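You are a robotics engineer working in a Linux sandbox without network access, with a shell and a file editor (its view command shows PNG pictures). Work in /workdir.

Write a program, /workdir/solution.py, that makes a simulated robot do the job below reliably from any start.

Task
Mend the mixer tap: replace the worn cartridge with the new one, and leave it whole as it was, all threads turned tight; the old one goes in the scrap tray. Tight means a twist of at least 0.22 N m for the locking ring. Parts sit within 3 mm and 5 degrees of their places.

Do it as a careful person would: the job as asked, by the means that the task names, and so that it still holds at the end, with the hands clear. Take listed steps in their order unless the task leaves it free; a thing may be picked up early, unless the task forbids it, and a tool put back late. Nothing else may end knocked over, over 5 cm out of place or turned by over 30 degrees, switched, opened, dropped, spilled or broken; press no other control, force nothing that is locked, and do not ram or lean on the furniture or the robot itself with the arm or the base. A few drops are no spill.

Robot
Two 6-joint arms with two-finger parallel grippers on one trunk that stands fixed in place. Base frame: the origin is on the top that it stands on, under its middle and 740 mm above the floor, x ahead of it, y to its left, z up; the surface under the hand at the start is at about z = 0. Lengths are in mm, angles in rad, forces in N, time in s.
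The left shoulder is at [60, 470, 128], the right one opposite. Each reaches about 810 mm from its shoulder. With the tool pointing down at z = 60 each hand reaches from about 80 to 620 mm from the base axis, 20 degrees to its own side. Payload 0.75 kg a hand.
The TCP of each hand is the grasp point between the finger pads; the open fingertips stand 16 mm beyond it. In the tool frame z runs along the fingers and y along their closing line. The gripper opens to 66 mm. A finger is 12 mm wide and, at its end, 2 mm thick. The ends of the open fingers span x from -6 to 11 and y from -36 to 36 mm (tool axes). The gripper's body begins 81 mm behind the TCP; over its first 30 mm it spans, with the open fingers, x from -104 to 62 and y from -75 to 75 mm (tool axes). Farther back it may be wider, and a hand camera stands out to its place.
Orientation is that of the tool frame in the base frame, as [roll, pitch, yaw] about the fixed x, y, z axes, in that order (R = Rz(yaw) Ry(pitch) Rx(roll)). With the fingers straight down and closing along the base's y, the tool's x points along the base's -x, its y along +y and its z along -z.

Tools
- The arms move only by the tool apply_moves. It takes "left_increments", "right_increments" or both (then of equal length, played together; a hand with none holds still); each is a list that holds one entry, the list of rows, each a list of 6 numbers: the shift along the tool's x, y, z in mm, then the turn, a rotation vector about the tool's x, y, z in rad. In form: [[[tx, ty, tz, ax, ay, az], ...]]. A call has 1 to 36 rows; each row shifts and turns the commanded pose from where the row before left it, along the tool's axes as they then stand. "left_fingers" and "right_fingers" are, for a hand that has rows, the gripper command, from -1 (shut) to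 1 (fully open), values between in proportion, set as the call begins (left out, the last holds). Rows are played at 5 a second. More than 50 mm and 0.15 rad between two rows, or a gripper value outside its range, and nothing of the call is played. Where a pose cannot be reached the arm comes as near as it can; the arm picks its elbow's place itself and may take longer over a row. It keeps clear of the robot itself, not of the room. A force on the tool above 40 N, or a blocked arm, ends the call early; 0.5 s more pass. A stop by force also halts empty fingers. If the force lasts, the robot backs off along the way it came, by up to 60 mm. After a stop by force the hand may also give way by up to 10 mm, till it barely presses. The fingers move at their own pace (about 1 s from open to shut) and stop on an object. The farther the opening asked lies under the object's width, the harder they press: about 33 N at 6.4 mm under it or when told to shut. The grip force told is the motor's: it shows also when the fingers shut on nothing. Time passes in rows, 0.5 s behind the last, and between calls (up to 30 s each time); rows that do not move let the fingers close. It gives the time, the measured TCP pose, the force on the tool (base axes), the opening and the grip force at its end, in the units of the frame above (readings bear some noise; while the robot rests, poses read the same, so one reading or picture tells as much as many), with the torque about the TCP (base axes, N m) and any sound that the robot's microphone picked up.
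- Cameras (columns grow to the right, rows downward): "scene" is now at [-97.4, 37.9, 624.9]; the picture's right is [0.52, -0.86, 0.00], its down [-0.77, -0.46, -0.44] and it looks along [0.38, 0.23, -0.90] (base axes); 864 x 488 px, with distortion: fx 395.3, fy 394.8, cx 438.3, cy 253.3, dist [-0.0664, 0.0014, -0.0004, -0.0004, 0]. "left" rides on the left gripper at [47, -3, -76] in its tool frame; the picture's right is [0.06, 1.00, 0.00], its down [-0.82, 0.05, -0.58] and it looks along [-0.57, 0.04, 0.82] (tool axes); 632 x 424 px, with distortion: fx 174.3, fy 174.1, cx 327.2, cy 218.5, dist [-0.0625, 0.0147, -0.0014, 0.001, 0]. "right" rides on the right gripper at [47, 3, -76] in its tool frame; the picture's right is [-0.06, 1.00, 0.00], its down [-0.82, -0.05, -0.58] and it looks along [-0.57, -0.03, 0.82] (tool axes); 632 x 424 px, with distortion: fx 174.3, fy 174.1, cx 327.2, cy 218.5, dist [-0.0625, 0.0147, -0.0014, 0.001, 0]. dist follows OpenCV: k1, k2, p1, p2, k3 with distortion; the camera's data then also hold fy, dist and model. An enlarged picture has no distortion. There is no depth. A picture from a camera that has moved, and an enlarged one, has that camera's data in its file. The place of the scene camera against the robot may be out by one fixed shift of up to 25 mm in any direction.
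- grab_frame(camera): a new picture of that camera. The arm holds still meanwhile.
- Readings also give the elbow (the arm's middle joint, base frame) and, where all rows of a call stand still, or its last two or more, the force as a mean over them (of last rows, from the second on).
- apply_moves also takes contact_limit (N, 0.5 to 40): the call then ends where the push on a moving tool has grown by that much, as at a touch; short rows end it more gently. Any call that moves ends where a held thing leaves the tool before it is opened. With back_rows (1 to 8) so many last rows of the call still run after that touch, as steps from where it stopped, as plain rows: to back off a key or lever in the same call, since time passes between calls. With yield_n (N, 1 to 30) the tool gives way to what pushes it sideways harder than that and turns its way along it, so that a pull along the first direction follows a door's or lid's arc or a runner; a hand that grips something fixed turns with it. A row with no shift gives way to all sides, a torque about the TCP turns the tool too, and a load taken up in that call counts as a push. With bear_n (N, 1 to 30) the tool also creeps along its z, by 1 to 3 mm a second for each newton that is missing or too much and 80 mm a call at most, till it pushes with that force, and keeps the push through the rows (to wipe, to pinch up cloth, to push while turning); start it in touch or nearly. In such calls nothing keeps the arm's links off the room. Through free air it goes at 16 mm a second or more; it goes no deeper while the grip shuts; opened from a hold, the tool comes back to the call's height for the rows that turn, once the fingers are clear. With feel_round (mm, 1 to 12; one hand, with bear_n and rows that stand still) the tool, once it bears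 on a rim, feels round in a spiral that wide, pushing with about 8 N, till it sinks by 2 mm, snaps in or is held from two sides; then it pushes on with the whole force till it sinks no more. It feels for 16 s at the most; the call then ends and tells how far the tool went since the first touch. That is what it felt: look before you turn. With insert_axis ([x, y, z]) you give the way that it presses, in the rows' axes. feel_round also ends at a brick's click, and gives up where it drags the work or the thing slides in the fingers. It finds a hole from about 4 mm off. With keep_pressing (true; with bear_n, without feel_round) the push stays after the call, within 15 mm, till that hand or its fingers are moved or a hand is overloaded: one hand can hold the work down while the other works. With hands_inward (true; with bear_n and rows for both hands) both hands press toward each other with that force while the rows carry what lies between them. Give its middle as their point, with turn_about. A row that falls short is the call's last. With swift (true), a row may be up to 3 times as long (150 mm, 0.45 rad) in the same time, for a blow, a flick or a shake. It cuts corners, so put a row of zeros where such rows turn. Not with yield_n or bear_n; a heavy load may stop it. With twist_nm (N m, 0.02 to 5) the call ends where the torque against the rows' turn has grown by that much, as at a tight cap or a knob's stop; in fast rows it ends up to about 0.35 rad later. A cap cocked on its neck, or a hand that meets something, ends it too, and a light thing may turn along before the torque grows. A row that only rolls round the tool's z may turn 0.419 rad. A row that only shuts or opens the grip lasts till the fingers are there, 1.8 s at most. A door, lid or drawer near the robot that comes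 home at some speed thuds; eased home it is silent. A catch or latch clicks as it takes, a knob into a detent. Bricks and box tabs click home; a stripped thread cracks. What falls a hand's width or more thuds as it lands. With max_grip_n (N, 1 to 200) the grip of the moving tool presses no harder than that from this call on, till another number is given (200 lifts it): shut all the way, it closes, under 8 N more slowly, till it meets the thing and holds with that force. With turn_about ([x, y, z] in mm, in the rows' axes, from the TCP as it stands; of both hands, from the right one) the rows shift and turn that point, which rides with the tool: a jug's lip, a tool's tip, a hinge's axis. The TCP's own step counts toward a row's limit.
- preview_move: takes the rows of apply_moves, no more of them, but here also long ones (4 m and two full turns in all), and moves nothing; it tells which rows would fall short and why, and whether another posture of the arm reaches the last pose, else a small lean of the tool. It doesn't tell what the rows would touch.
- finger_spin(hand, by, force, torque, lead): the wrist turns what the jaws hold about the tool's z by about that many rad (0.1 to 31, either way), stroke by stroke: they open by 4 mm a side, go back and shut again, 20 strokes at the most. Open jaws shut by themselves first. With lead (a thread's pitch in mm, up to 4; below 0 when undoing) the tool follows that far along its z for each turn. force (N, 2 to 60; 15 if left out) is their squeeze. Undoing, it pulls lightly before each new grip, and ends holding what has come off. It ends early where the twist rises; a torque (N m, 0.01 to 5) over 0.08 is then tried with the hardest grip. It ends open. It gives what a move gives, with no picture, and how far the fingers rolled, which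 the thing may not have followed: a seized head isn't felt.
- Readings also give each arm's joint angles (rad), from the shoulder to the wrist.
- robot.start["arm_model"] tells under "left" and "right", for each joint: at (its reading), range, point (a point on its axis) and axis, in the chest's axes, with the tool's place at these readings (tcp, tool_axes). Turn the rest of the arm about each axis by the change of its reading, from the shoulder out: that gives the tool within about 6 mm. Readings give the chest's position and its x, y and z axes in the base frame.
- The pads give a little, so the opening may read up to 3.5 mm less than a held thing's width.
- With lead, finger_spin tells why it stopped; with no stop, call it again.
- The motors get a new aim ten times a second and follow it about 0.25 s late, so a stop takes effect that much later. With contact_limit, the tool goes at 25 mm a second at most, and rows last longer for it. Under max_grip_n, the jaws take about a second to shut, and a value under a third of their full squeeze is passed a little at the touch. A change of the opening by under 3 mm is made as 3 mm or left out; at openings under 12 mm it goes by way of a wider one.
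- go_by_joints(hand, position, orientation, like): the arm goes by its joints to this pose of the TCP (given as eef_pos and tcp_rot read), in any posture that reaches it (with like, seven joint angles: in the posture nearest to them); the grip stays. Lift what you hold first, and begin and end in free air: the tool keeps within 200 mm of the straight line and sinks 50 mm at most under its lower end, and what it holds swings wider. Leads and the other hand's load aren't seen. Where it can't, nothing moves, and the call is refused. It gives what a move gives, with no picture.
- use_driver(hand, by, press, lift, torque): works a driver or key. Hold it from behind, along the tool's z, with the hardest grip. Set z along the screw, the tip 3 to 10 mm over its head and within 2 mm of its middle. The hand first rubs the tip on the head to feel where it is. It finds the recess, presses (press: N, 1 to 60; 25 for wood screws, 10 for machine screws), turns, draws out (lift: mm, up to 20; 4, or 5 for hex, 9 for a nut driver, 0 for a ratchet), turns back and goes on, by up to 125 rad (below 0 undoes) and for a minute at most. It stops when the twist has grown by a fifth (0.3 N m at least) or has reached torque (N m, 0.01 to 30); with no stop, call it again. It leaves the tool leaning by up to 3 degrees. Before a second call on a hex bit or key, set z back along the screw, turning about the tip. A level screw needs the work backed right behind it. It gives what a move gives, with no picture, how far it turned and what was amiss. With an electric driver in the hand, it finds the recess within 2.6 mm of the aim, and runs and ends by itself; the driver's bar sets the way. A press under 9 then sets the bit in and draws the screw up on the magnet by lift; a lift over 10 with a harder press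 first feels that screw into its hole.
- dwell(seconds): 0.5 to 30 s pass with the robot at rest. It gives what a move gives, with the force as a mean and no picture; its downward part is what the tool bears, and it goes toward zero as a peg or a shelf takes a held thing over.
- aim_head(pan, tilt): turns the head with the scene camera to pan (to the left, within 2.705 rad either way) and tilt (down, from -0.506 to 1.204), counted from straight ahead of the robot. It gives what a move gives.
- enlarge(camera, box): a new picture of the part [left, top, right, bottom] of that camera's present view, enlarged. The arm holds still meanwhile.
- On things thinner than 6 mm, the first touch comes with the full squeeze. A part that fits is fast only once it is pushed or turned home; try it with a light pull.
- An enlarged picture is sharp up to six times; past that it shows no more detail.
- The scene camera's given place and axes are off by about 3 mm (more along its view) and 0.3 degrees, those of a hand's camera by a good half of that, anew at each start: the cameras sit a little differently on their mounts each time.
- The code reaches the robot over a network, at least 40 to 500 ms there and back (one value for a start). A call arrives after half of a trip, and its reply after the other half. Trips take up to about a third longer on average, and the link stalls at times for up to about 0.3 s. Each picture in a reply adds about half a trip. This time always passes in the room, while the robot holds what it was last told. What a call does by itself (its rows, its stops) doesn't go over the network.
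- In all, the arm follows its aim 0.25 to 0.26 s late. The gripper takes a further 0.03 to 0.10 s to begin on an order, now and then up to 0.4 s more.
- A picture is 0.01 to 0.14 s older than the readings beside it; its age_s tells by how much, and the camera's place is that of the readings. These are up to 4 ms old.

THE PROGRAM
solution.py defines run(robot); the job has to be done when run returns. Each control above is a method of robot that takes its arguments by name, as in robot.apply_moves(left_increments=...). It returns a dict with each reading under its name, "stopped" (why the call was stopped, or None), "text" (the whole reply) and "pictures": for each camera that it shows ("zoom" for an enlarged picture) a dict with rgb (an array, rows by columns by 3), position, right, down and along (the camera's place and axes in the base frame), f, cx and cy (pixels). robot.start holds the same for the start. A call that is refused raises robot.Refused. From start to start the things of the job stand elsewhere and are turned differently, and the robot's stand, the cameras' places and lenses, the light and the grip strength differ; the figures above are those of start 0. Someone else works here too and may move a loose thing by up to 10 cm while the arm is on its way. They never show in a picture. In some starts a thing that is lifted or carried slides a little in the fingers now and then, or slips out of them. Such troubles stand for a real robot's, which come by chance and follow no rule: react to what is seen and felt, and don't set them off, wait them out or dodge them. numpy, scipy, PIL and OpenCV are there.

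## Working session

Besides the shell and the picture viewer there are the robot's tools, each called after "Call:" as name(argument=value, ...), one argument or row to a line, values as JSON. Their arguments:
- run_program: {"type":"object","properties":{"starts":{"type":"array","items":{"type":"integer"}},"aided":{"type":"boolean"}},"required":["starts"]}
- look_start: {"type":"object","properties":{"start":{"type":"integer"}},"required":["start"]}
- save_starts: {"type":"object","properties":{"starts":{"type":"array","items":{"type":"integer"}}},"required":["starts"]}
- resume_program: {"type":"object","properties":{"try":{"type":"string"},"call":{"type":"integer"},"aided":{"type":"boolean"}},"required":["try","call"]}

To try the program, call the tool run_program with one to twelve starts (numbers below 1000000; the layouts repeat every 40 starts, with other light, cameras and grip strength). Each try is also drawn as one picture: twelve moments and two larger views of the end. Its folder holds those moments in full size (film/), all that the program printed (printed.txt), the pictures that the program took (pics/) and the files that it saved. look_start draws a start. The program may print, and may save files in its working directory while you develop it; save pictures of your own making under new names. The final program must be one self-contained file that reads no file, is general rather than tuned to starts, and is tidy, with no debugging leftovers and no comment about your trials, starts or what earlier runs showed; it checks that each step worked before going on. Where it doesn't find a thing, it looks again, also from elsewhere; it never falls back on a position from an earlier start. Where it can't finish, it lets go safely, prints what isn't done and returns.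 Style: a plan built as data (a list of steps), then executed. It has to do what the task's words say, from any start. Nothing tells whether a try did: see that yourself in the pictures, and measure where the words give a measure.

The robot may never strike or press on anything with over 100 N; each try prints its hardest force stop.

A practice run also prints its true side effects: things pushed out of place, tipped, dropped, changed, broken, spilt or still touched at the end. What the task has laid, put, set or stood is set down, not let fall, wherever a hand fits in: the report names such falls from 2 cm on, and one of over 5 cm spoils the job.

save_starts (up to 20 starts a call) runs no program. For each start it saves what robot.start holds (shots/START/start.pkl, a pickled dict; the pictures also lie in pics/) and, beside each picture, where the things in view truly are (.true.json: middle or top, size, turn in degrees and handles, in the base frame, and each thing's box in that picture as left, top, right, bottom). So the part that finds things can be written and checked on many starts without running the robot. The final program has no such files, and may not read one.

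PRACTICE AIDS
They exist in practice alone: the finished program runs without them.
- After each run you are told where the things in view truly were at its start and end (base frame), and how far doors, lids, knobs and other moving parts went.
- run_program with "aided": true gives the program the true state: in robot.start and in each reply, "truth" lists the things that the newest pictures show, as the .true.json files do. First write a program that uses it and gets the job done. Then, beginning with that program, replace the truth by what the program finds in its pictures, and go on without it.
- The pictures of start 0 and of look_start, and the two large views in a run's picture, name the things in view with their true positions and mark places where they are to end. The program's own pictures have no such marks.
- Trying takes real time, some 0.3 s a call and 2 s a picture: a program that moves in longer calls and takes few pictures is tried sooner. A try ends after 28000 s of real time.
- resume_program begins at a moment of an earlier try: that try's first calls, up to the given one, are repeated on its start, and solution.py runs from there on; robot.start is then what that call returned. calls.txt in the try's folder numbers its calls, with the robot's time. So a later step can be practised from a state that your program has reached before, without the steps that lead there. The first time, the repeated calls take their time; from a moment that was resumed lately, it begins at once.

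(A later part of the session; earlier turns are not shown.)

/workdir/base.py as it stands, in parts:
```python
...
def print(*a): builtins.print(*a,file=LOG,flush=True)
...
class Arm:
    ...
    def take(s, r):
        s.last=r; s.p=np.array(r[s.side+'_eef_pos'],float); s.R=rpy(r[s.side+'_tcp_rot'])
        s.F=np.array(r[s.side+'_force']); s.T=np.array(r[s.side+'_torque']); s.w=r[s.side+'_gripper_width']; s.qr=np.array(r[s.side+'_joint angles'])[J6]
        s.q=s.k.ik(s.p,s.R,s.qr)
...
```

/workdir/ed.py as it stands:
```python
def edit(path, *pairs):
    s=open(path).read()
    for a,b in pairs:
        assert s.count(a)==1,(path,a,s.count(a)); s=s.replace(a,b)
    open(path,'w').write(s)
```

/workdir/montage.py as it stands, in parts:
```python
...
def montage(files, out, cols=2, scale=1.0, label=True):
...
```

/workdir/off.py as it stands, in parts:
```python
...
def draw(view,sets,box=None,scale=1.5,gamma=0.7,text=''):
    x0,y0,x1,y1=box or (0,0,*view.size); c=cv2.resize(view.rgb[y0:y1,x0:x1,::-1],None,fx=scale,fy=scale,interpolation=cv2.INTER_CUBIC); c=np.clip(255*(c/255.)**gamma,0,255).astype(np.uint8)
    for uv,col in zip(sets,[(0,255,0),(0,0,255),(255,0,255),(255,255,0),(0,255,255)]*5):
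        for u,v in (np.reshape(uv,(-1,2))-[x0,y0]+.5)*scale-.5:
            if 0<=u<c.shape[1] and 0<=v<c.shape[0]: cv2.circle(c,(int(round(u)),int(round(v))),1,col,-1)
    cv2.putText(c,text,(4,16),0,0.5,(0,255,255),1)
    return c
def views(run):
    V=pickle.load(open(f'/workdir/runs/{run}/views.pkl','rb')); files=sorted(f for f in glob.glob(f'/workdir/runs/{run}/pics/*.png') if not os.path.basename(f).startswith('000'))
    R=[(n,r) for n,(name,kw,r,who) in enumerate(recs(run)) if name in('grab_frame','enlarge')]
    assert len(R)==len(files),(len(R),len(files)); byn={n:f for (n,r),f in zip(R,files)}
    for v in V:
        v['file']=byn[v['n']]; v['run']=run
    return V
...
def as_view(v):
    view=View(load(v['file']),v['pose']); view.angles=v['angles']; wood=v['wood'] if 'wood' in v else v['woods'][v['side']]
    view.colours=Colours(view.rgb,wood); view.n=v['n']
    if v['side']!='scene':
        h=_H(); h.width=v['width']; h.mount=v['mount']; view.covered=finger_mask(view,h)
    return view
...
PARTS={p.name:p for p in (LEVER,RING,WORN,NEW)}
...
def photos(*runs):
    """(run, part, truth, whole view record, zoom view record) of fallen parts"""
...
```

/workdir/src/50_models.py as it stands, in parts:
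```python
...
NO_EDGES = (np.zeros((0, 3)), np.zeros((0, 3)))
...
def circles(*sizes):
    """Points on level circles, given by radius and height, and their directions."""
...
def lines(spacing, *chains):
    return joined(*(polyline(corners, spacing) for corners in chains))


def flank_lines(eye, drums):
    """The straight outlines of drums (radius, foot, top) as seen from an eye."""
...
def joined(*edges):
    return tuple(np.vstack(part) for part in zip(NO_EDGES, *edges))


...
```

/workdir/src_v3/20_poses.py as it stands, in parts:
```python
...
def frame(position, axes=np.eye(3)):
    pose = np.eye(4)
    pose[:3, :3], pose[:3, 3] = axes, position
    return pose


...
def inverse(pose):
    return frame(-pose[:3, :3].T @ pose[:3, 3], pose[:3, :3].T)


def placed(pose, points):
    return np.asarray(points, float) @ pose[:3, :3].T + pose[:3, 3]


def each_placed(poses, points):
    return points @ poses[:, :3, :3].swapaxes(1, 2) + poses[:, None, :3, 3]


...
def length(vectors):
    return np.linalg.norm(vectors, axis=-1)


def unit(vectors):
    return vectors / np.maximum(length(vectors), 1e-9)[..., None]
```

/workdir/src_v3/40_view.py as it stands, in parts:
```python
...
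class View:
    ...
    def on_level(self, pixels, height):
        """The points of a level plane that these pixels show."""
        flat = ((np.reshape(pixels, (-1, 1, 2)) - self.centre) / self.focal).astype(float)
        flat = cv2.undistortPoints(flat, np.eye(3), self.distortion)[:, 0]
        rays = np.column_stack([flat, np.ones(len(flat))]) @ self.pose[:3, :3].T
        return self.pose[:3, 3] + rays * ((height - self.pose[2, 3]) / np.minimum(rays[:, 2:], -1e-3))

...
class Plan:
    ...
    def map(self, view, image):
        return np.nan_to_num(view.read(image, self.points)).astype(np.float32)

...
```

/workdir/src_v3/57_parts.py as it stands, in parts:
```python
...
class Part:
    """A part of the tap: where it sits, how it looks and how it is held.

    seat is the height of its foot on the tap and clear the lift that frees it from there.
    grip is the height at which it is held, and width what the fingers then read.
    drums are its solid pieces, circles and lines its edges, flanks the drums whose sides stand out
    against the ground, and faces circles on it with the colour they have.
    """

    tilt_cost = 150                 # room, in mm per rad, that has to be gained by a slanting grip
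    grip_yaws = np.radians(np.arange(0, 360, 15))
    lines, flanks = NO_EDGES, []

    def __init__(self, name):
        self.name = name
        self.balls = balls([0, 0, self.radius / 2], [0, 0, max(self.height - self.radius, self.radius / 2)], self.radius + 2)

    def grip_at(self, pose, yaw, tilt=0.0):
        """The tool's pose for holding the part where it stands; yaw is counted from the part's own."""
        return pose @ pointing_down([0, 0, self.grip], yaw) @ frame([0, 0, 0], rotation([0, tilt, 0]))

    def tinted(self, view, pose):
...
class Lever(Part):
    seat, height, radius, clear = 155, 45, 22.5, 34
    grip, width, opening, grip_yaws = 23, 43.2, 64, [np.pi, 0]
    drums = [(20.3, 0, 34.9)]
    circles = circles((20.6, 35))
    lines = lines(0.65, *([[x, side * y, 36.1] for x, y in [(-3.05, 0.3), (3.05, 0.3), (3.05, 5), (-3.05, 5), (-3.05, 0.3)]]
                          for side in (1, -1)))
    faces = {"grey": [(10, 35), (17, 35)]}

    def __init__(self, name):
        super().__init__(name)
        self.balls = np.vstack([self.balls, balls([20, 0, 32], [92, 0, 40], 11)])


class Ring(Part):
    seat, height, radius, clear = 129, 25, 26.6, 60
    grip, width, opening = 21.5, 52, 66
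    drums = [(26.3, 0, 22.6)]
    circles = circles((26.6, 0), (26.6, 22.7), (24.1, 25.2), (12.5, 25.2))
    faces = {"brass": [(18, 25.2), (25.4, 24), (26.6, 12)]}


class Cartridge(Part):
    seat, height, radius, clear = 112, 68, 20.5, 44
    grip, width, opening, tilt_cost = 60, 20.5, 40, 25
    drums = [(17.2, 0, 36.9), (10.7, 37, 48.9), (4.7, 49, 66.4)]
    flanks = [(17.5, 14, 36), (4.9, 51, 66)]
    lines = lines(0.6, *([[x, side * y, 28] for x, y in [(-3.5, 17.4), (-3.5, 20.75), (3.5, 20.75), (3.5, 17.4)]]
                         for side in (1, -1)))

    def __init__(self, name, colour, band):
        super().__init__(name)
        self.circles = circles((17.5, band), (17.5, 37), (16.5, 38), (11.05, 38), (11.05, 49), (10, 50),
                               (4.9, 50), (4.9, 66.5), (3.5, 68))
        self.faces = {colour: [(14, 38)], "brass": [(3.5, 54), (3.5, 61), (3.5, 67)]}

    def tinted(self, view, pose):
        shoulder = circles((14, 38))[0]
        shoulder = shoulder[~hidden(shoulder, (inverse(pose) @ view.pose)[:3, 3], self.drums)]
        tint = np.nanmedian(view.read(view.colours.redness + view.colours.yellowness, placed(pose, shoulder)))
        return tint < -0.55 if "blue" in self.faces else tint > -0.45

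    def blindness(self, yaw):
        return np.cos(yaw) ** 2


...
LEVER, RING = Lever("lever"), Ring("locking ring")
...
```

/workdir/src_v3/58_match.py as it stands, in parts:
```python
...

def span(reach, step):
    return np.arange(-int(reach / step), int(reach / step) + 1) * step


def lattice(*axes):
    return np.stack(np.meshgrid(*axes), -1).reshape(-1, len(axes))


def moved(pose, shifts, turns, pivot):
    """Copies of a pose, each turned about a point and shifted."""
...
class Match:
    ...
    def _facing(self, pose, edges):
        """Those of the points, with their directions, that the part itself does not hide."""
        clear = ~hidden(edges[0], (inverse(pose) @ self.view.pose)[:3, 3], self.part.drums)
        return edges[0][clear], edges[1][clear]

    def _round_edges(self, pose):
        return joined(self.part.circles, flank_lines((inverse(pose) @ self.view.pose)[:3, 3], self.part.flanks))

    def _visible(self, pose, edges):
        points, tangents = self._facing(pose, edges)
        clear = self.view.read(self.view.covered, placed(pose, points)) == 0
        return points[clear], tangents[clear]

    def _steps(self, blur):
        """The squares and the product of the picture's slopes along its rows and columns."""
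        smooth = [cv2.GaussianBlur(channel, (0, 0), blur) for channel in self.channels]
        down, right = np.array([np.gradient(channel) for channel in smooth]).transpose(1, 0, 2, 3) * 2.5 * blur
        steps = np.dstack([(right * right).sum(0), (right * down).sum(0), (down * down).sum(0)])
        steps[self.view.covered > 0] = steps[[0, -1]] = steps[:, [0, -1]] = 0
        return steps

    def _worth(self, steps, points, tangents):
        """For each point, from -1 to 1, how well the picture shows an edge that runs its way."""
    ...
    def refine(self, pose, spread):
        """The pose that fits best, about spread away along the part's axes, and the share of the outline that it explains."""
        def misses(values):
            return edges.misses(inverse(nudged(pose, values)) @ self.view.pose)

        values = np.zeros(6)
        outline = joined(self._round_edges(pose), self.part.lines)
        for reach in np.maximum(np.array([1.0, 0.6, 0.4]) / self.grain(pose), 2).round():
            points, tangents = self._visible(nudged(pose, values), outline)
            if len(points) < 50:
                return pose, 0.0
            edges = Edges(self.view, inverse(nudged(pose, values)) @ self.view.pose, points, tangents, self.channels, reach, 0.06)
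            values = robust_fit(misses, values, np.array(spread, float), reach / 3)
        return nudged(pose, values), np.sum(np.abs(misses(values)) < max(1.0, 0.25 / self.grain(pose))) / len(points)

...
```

View /workdir/v/a.png

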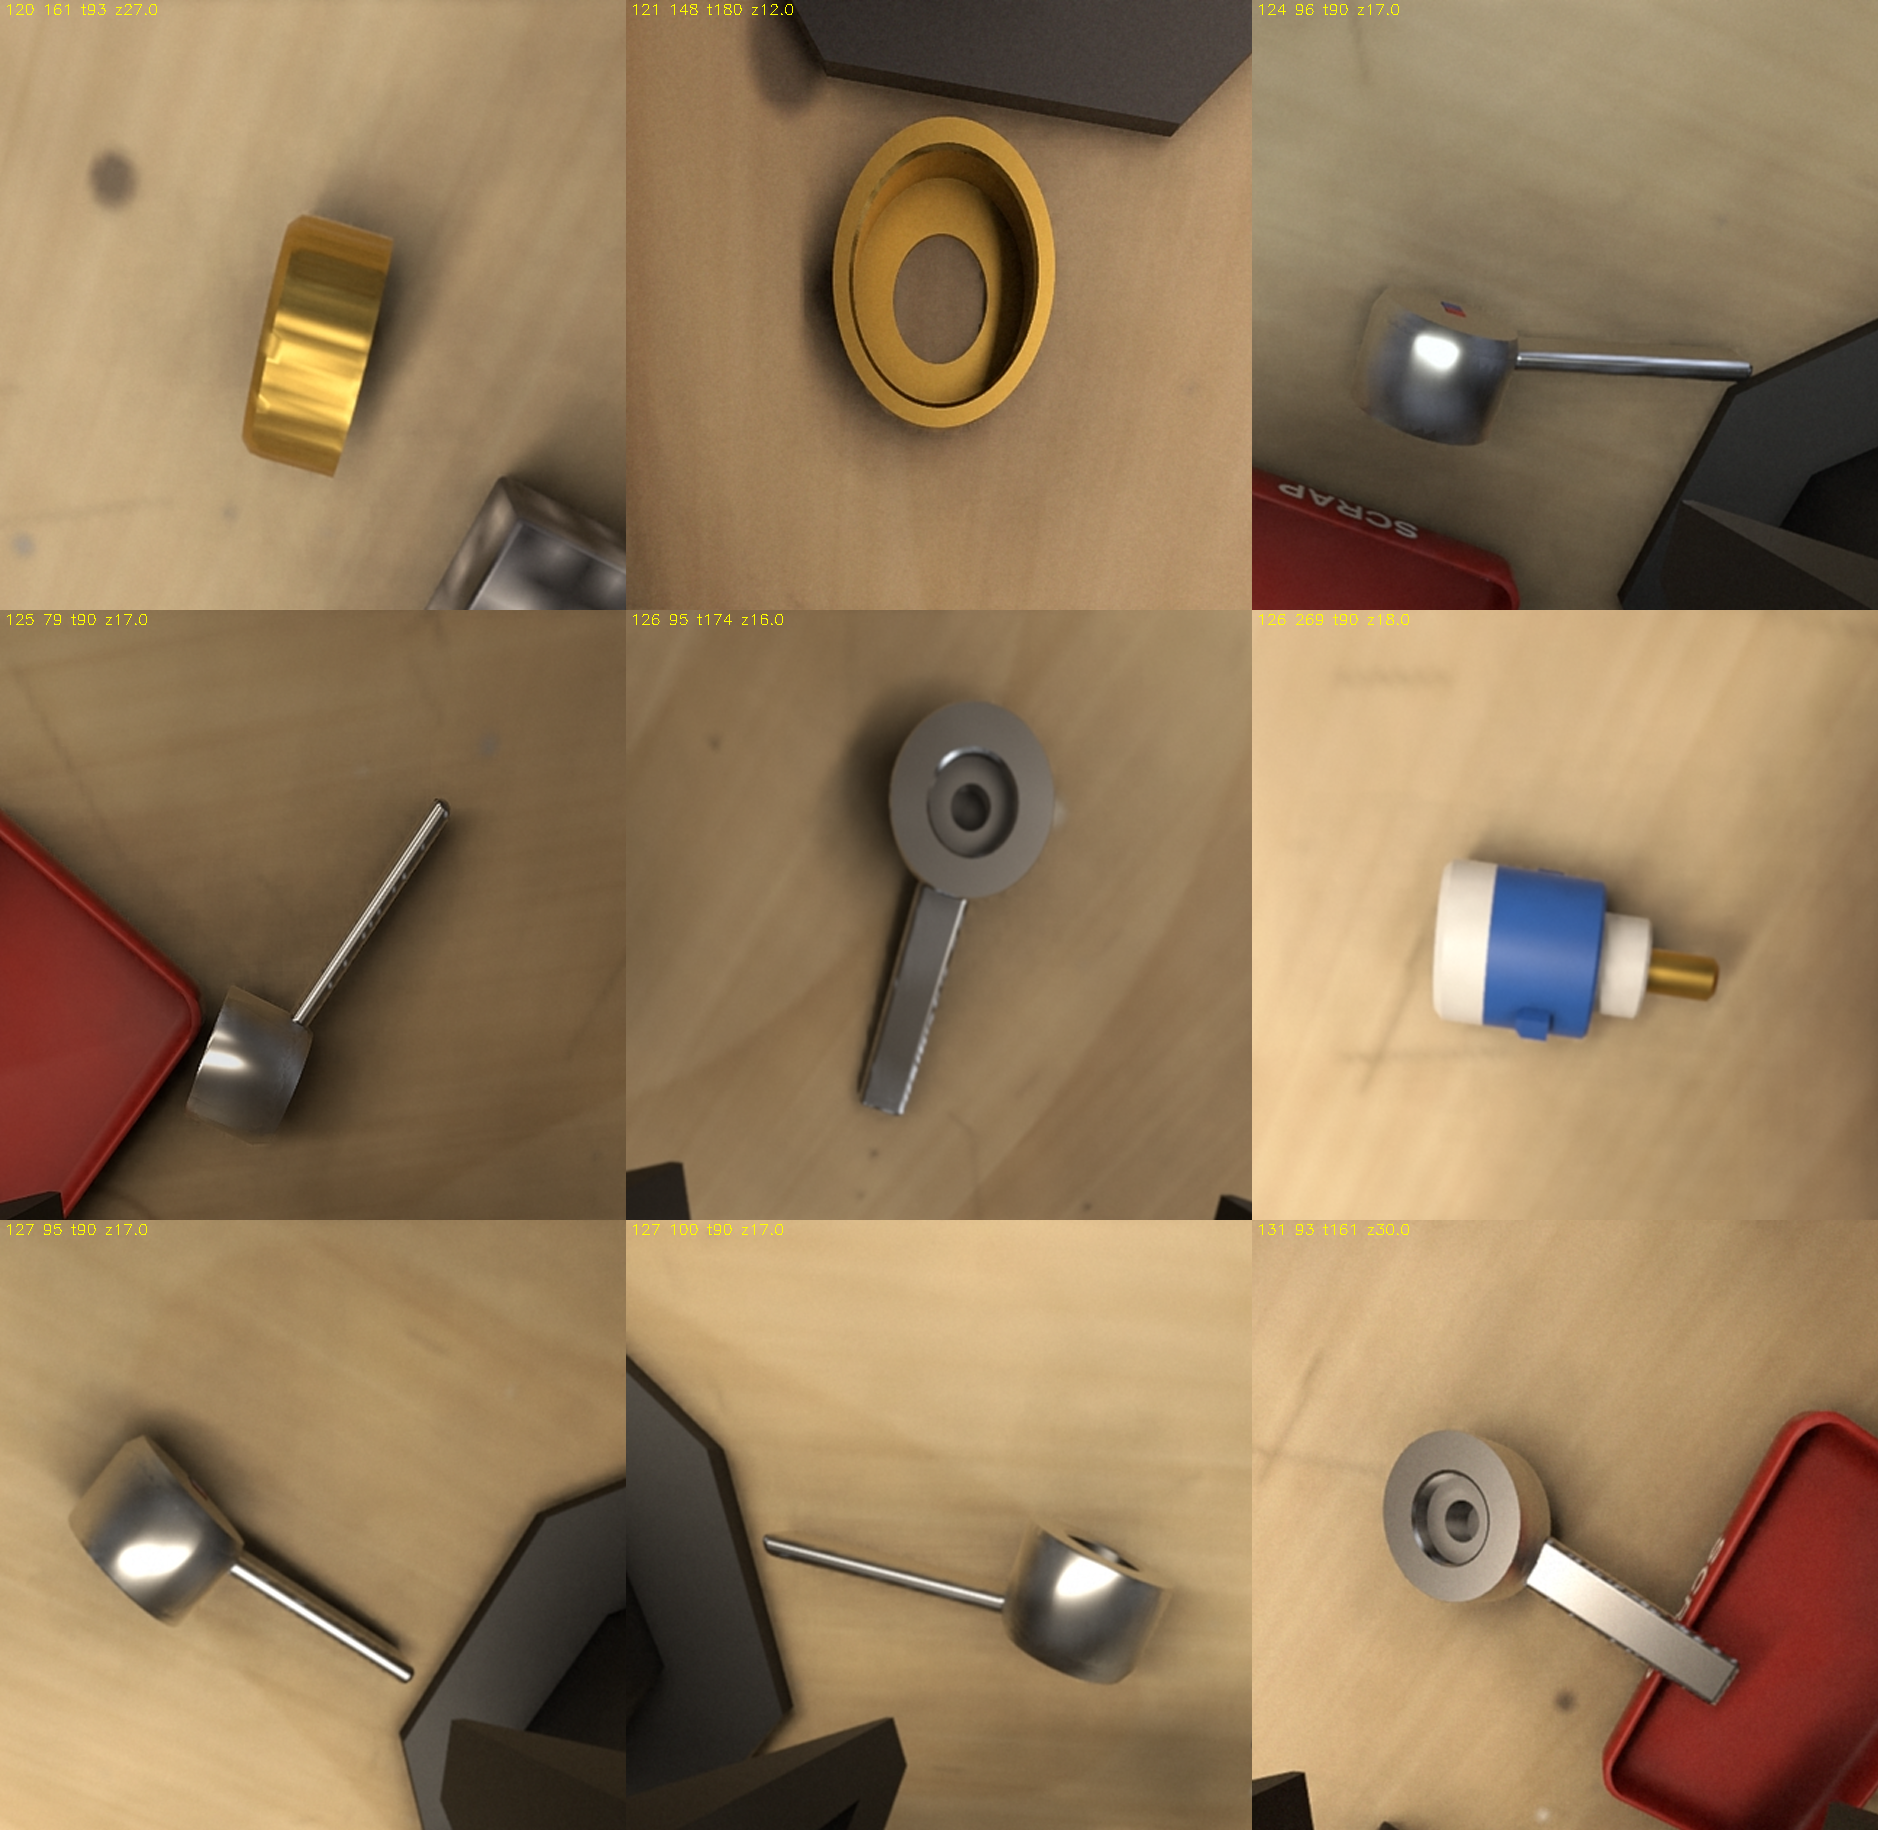

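```bash
cd /workdir; python3 - <<'E'
from ed import edit
edit('src/57_parts.py',
('''    drums are its solid pieces, circles and lines its edges, flanks the drums whose sides stand out
    against the ground, and faces circles on it with the colour they have.
''','''    drums are its solid pieces, circles and lines its edges, flanks the drums whose sides stand out
    against the ground, and faces circles on it with the colour they have.
    Once it has fallen over, it also shows sides and other_edges, and it is held at its waist.
'''),
('''    lines, flanks = NO_EDGES, []
''','''    lines, flanks = NO_EDGES, []
    attitudes = lattice(np.arange(0, 360, 10), [0], np.arange(0, 181, 15))      # yaw, pitch and roll, in degrees
'''),
('''    faces = {"grey": [(10, 35), (17, 35)]}
''','''    faces = {"grey": [(10, 35), (17, 35)]}
    middle, waist, sides = [25, 0, 25], 10, [(22.2, 0, 16), (21.3, 16, 33)]
    other_edges = joined(circles((22.5, 0), (12.5, -0.2), (5, -0.2)),
                         lines(1.0, *([[21, y, 29 + z], [98, y, 42.5 + z]] for y, z in product((-7.5, 7.5), (-2.5, 2.5))),
                               [[98.5, -8, 42.5], [98.5, 8, 42.5]]))
    attitudes = lattice(np.arange(0, 360, 5), np.arange(-72, 60, 20), np.arange(0, 360, 30))
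'''),
('''    faces = {"brass": [(18, 25.2), (25.4, 24), (26.6, 12)]}
''','''    faces = {"brass": [(18, 25.2), (25.4, 24), (26.6, 12)]}
    middle, waist, sides = [0, 0, 12.5], 12, [(26.6, 0, 22.7)]
    other_edges = circles((22.3, -0.2))
'''),
('''    flanks = [(17.5, 14, 36), (4.9, 51, 66)]
''','''    flanks = [(17.5, 14, 36), (4.9, 51, 66)]
    middle, waist, sides = [0, 0, 30], 22, [(17.5, 1, 37), (11.05, 38, 49), (4.9, 50, 66)]
    other_edges = circles((17, 0))
'''))
edit('src/58_match.py',
('''def span(reach, step):
    return np.arange(-int(reach / step), int(reach / step) + 1) * step


def lattice(*axes):
    return np.stack(np.meshgrid(*axes), -1).reshape(-1, len(axes))


''',''),
('''    def _visible(self, pose, edges):
''','''    def _outline(self, pose):
        return joined(self._round_edges(pose), self.part.lines)

    def _visible(self, pose, edges):
'''),
('''        outline = joined(self._round_edges(pose), self.part.lines)
''','''        outline = self._outline(pose)
'''))
edit('src/20_poses.py',('''def unit(vectors):
    return vectors / np.maximum(length(vectors), 1e-9)[..., None]
''','''def unit(vectors):
    return vectors / np.maximum(length(vectors), 1e-9)[..., None]


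def span(reach, step):
    return np.arange(-int(reach / step), int(reach / step) + 1) * step


def lattice(*axes):
    return np.stack(np.meshgrid(*axes), -1).reshape(-1, len(axes))
'''))
E
cat > src/59_fallen.py <<'E'
class FallenMatch(Match):
    """Lays the outline of a part that may lie any way up over a picture."""

    def _outline(self, pose):
        return joined(self.part.circles, self.part.other_edges, flank_lines((inverse(pose) @ self.view.pose)[:3, 3], self.part.sides))

    def guesses(self, place, reach, count):
        """Of all attitudes with the part's middle within reach of a place, the poses that fit best."""
        view, grain = self.view, self.grain(frame(place))
        xx, xy, yy = np.moveaxis(self._steps(1.2 / grain), -1, 0)
        edges = (yy - xx - 2j * xy) / (xx + yy + 0.01)          # twice the direction, as a complex number
        margin = int(reach / grain) + 1
        edges = np.pad(edges.astype(np.complex64), margin)
        shifts = (lattice(span(reach, 2), span(reach, 2)) / grain).astype(int)
        poses, scores = [], []
        for axes in Rotation.from_euler("ZYX", self.part.attitudes, degrees=True).as_matrix():
            pose = frame(place - axes @ self.part.middle, axes)
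            points, tangents = (values[::3] for values in self._facing(pose, self._outline(pose)))
            pixels = view.pixels(placed(pose, points))
            along = unit(view.pixels(placed(pose, points + 0.1 * tangents)) - pixels) @ [1, 1j]
            cells = (np.clip(pixels.round().astype(int), 0, view.size - 1) + margin) @ [1, edges.shape[1]]
            worth = (edges.take(cells + (shifts @ [1, edges.shape[1]])[:, None]) @ along.conj().astype(np.complex64) ** 2).real
            poses.append(frame(view.on_level(view.pixels(place) + shifts[worth.argmax()], place[2])[0] - place) @ pose)
            scores.append(worth.max() / np.sqrt(len(points)))
        poses, scores = np.array(poses), np.array(scores)
        corners = each_placed(poses, self.part.landmarks)
        for _ in range(count):
            yield poses[scores.argmax()]
            scores[length(corners - corners[scores.argmax()]).max(1) < 15] = -np.inf

    def improved(self, pose, steps):
        """The pose after a random search round it in ever smaller steps, and how well it then fits."""
        chance = np.random.default_rng(0)
        for step in steps:
            slopes = self._steps(max(1.0, 0.5 * step / self.grain(pose)))
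            for _ in range(3):
                points, tangents = (values[::3] for values in self._facing(pose, self._outline(pose)))
                middle, noise = placed(pose, self.part.middle), chance.normal(0, step, (7, 300)) * chance.random(300)
                shifts = noise[:3].T + 4 * np.outer(noise[6], unit(middle - self.view.pose[:3, 3]))
                poses = moved(pose, shifts, noise[3:6].T / 25, middle)
                worth = self._worth(slopes, each_placed(poses, points), tangents @ poses[:, :3, :3].swapaxes(1, 2))
                pose = poses[worth.sum(1).argmax()]
        return pose, worth.sum(1).max() / np.sqrt(len(points))


E
python3 - <<'E'
from ed import edit
edit('src/57_parts.py',('''        self.name = name
''','''        self.name = name
        self.landmarks = np.array([[0, 0, 0], [0, 0, self.height], 4 * np.array(self.middle) * [1, 0, 0]])
'''))
E
cat > t2.py <<'E'
from off import *
import time
from multiprocessing import Pool
def one(a):
    run,part,t,w,z=a; part=PARTS[part]
    view=as_view(z); place=np.array(t['centre'],float); tap0=views(run)[0]['truth']['locking ring']['centre']; place[:2]+=z['tap'][:2,3]-tap0[:2]; true=place.copy()
    place[:2]+=np.random.default_rng(z['n']).normal(0,8,2); place[2]=20 if place[2]<45 else 60 if place[2]<100 else 160
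    t0=time.time(); m=FallenMatch(view,part); G=list(m.guesses(place,45,8)); t1=time.time()
    F=sorted([m.improved(g,(2.5,1.5,0.8)) for g in G],key=lambda f:-f[1]); pose,score=F[0]; pose,share=m.refine(pose,[3,3,3,.05,.05,.05])
    c=placed(pose,[38,0,22.5] if part is LEVER else [0,0,part.height/2]); tilt=np.degrees(np.arccos(np.clip(pose[2,2],-1,1)))
    text=f"{run[-3:]} {z['n']} {part.name[:5]} {z['side'][0]} t{t['tilt']}/{tilt:.0f} d{(c-true).round()} sc{score:.1f} {F[1][1]:.1f} sh{share:.2f} ({t1-t0:.1f}+{time.time()-t1:.1f}s)"
    uv=view.pixels(placed(pose,m._visible(pose,m._outline(pose))[0][::2])); mid=view.pixels(true); r=min((75 if part is LEVER else 48)/m.grain(frame(true)),210); mid=np.clip(mid,r,view.size-r)
    im=draw(view,[uv],(*(mid-r).astype(int),*(mid+r).astype(int)),310/(2*r),text=f"{run[-3:]} {z['n']} t{t['tilt']}/{tilt:.0f} {score:.1f} {share:.2f}")
    return text,cv2.resize(im,(310,310))
if __name__=='__main__':
    names=sys.argv[1].split(','); P=[(r,p.name,t,w,z) for r,p,t,w,z in photos(*sys.argv[2:]) if p.name[:3] in names]
    with Pool(2) as pool: out=pool.map(one,P)
    for t,_ in out: print(t)
    montage([im for _,im in out][:30],'v/a.png',6)
E
OMP_NUM_THREADS=1 python3 t2.py lev 023
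```

```text
Traceback (most recent call last):
  File "/workdir/t2.py", line 1, in <module>
    from off import *
  File "/workdir/off.py", line 3, in <module>
    for _f in sorted(glob.glob('/workdir/src/[1-8]*.py')): exec(compile(open(_f).read(),_f,'exec'))
                                                           ~~~~^^^^^^^^^^^^^^^^^^^^^^^^^^^^^^^^^^^^
  File "/workdir/src/57_parts.py", line 44, in <module>
    class Lever(Part):
  File "/workdir/src/57_parts.py", line 53, in Lever
    other_edges = joined(circles((22.5, 0), (12.5, -0.2), (5, -0.2)),
                         ~~~~~~~^^^^^^^^^^^^^^^^^^^^^^^^^^^^^^^^^^^^
TypeError: 'tuple' object is not callable
```

View /workdir/v/a.png

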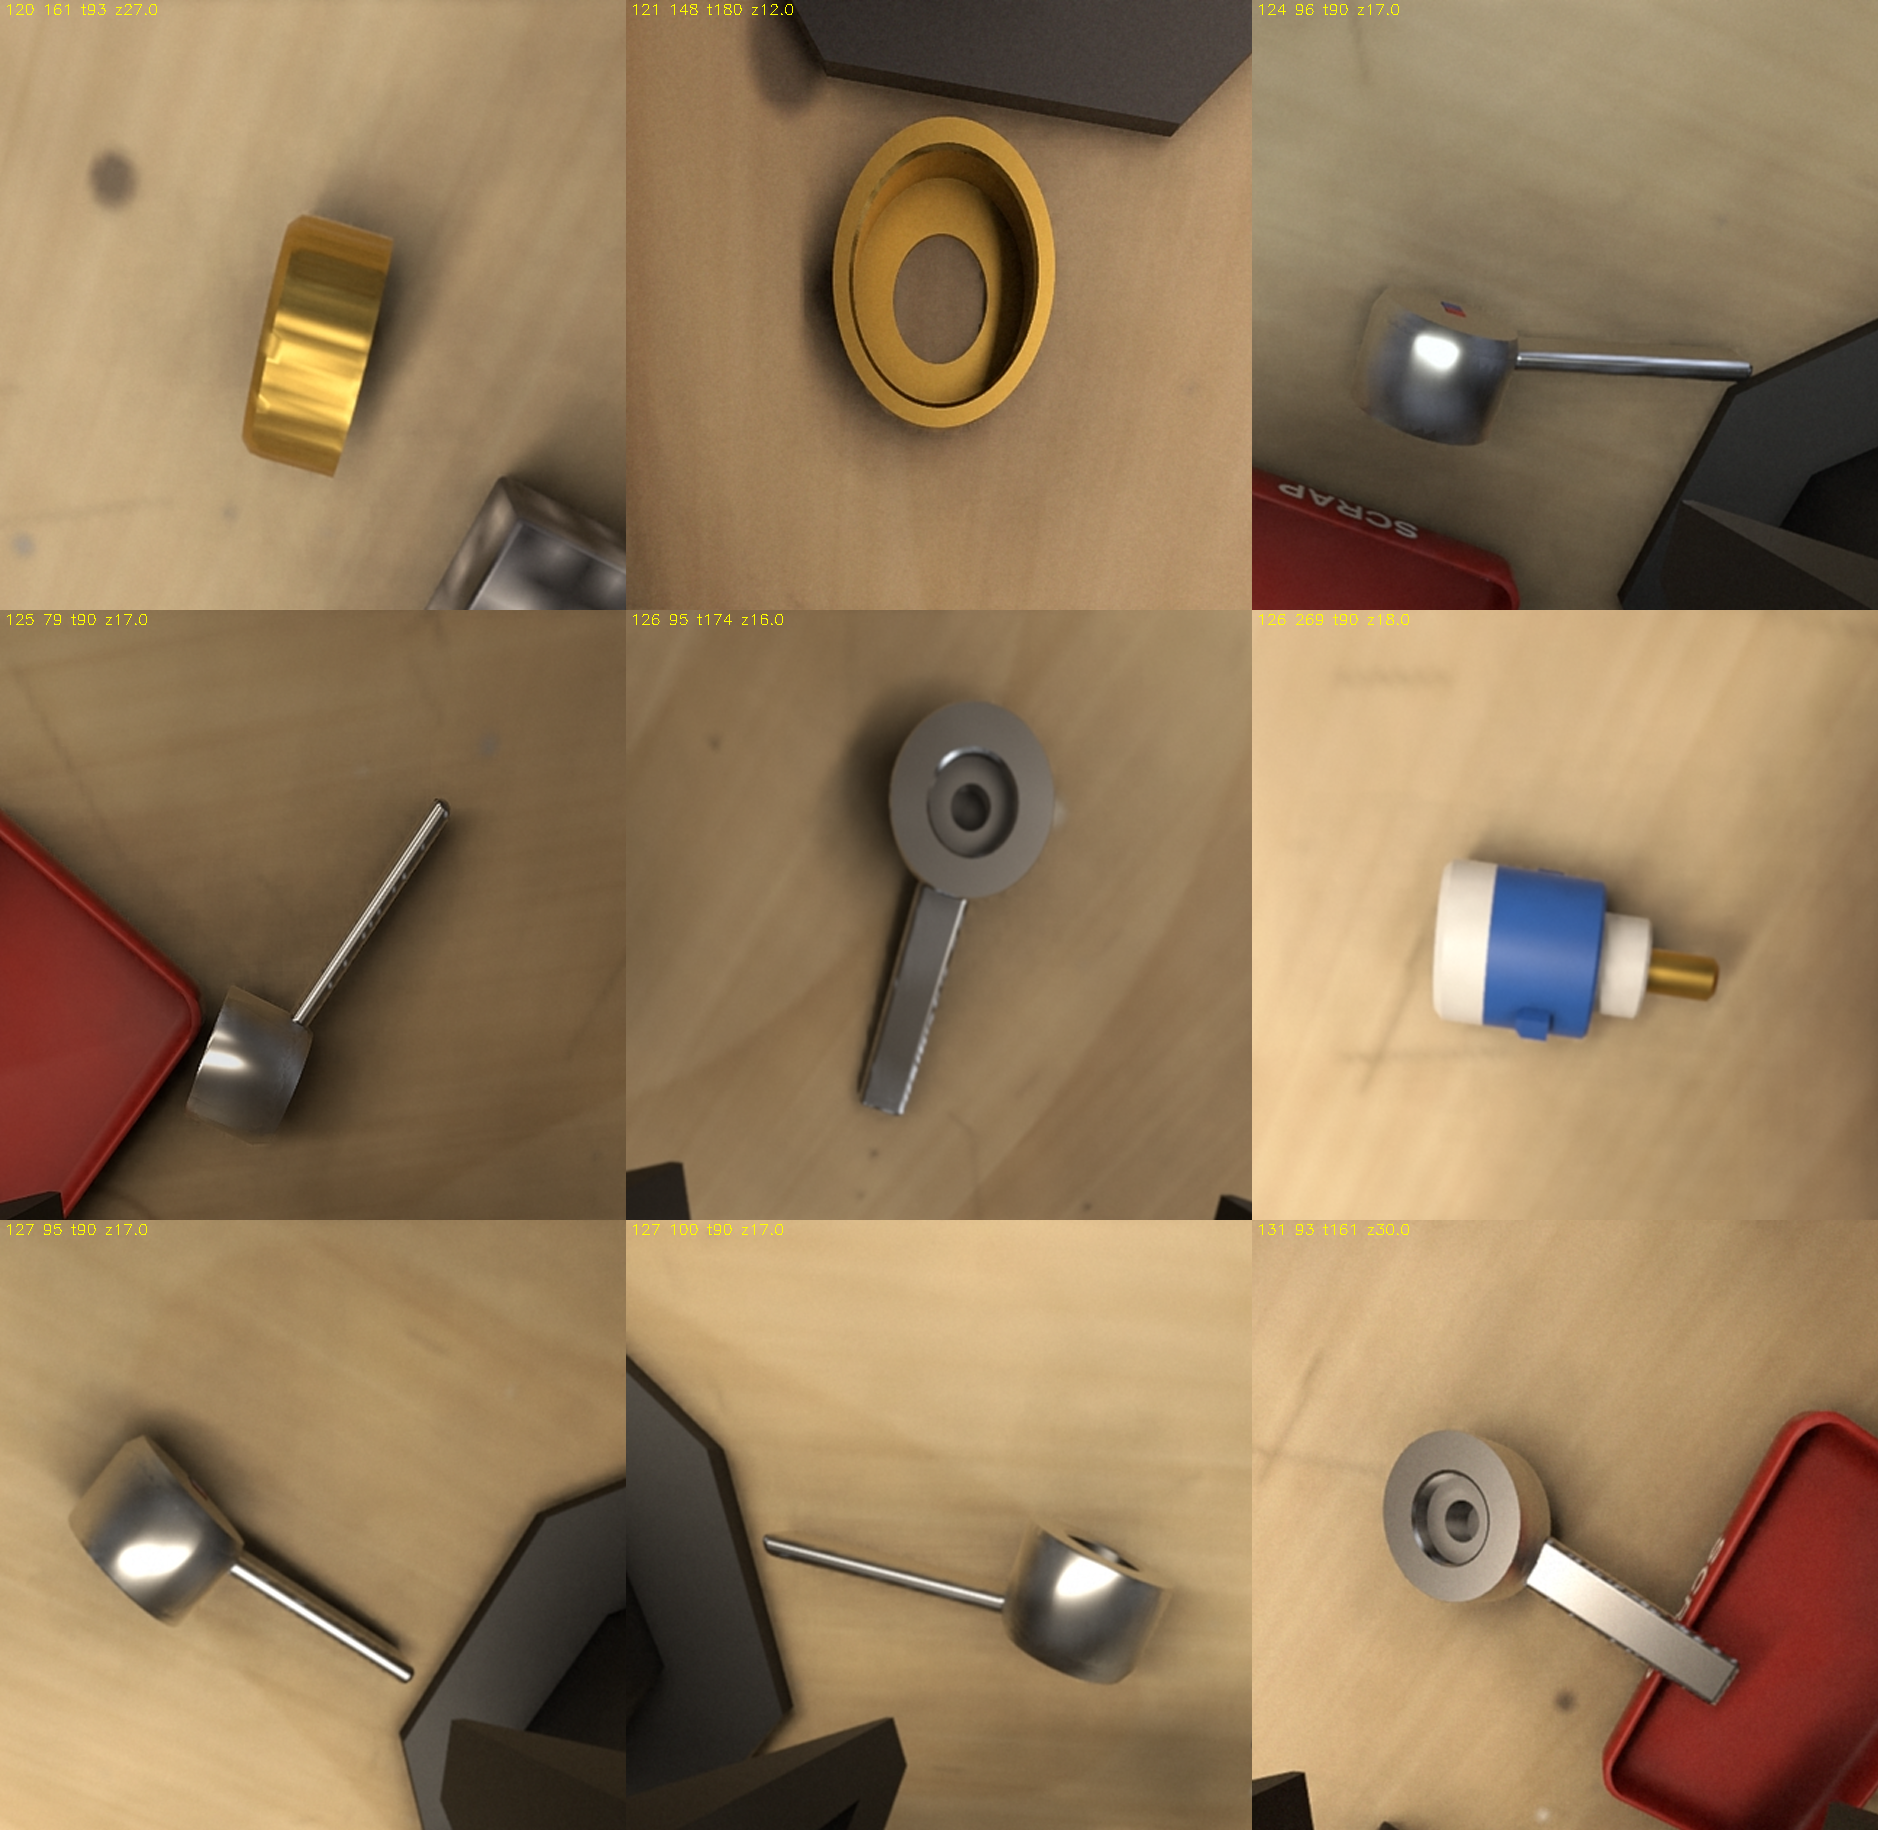

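```bash
cd /workdir; sed -i 's/^    circles = /    rims = /; s/^    lines = /    corners = /; s/    lines, flanks = NO_EDGES/    corners, flanks = NO_EDGES/; s/self\.circles = /self.rims = /; s/circles and lines its edges/rims and corners its round and straight edges/' src/57_parts.py; sed -i 's/part\.circles/part.rims/g; s/part\.lines/part.corners/g' src/58_match.py src/59_fallen.py off.py; sed -i 's/corners = each_placed/marks = each_placed/; s/length(corners - corners\[/length(marks - marks[/' src/59_fallen.py; OMP_NUM_THREADS=1 python3 t2.py lev 023 && echo done
```

```text
121 74 lever l t90/99 d[-5. -9. -9.] sc6.9 6.7 sh0.80 (36.6+3.8s)
121 79 lever l t90/84 d[  5.  -5. -32.] sc6.9 6.9 sh0.61 (36.2+3.7s)
121 84 lever l t90/89 d[-8. -4. -2.] sc6.0 5.8 sh0.63 (36.5+3.5s)
123 76 lever r t0/16 d[ 14.   0. -15.] sc4.9 4.9 sh0.56 (37.3+3.6s)
123 79 lever r t0/10 d[ 15.   2. -10.] sc4.6 4.6 sh0.75 (36.2+4.0s)
123 82 lever r t0/22 d[10. -1. -8.] sc5.2 4.8 sh0.66 (36.3+3.6s)
124 91 lever l t90/97 d[12.  2.  6.] sc5.8 5.5 sh0.74 (36.1+3.4s)
124 96 lever l t90/100 d[ 18.   9. -38.] sc6.3 6.1 sh0.66 (40.3+4.1s)
124 101 lever l t90/87 d[  1.   5. -22.] sc6.0 5.8 sh0.59 (37.7+3.4s)
125 79 lever l t90/99 d[ -4. -55.   4.] sc6.4 6.4 sh0.58 (36.1+3.2s)
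125 84 lever l t90/88 d[ -3.   3. -12.] sc6.2 6.1 sh0.54 (37.9+3.5s)
125 89 lever l t90/105 d[-6.  0.  6.] sc5.6 5.6 sh0.47 (37.4+3.4s)
126 92 lever l t174/171 d[14. -6. -1.] sc6.7 6.1 sh0.74 (38.3+3.5s)
126 95 lever l t174/172 d[ 9. -2. 14.] sc6.3 6.0 sh0.73 (37.7+3.4s)
126 98 lever l t174/173 d[9. 1. 4.] sc6.7 6.7 sh0.69 (37.8+3.5s)
127 90 lever r t90/82 d[-17. -31. -13.] sc6.7 6.4 sh0.74 (36.0+3.3s)
127 95 lever r t90/89 d[-16.  11. -22.] sc6.8 6.6 sh0.67 (37.0+3.0s)
127 100 lever r t90/82 d[ -7.   3. -30.] sc6.8 6.7 sh0.74 (36.5+3.6s)
128 91 lever l t0/13 d[-0.  0. -5.] sc8.0 7.7 sh0.58 (38.0+3.8s)
128 96 lever l t0/12 d[  5.  -0. -12.] sc8.4 8.3 sh0.75 (36.9+3.2s)
128 101 lever l t0/12 d[  3.   2. -11.] sc7.7 7.2 sh0.67 (37.7+3.2s)
130 77 lever l t90/76 d[-11. -14. -38.] sc5.5 5.4 sh0.54 (34.9+3.5s)
131 93 lever l t161/171 d[ 0. -1. -6.] sc6.2 5.9 sh0.49 (37.0+3.9s)
131 96 lever l t161/170 d[-0.  2. -0.] sc6.3 6.2 sh0.59 (36.0+3.6s)
131 99 lever l t161/26 d[ -7.  -2. -16.] sc6.5 6.3 sh0.69 (37.2+3.2s)
done
```

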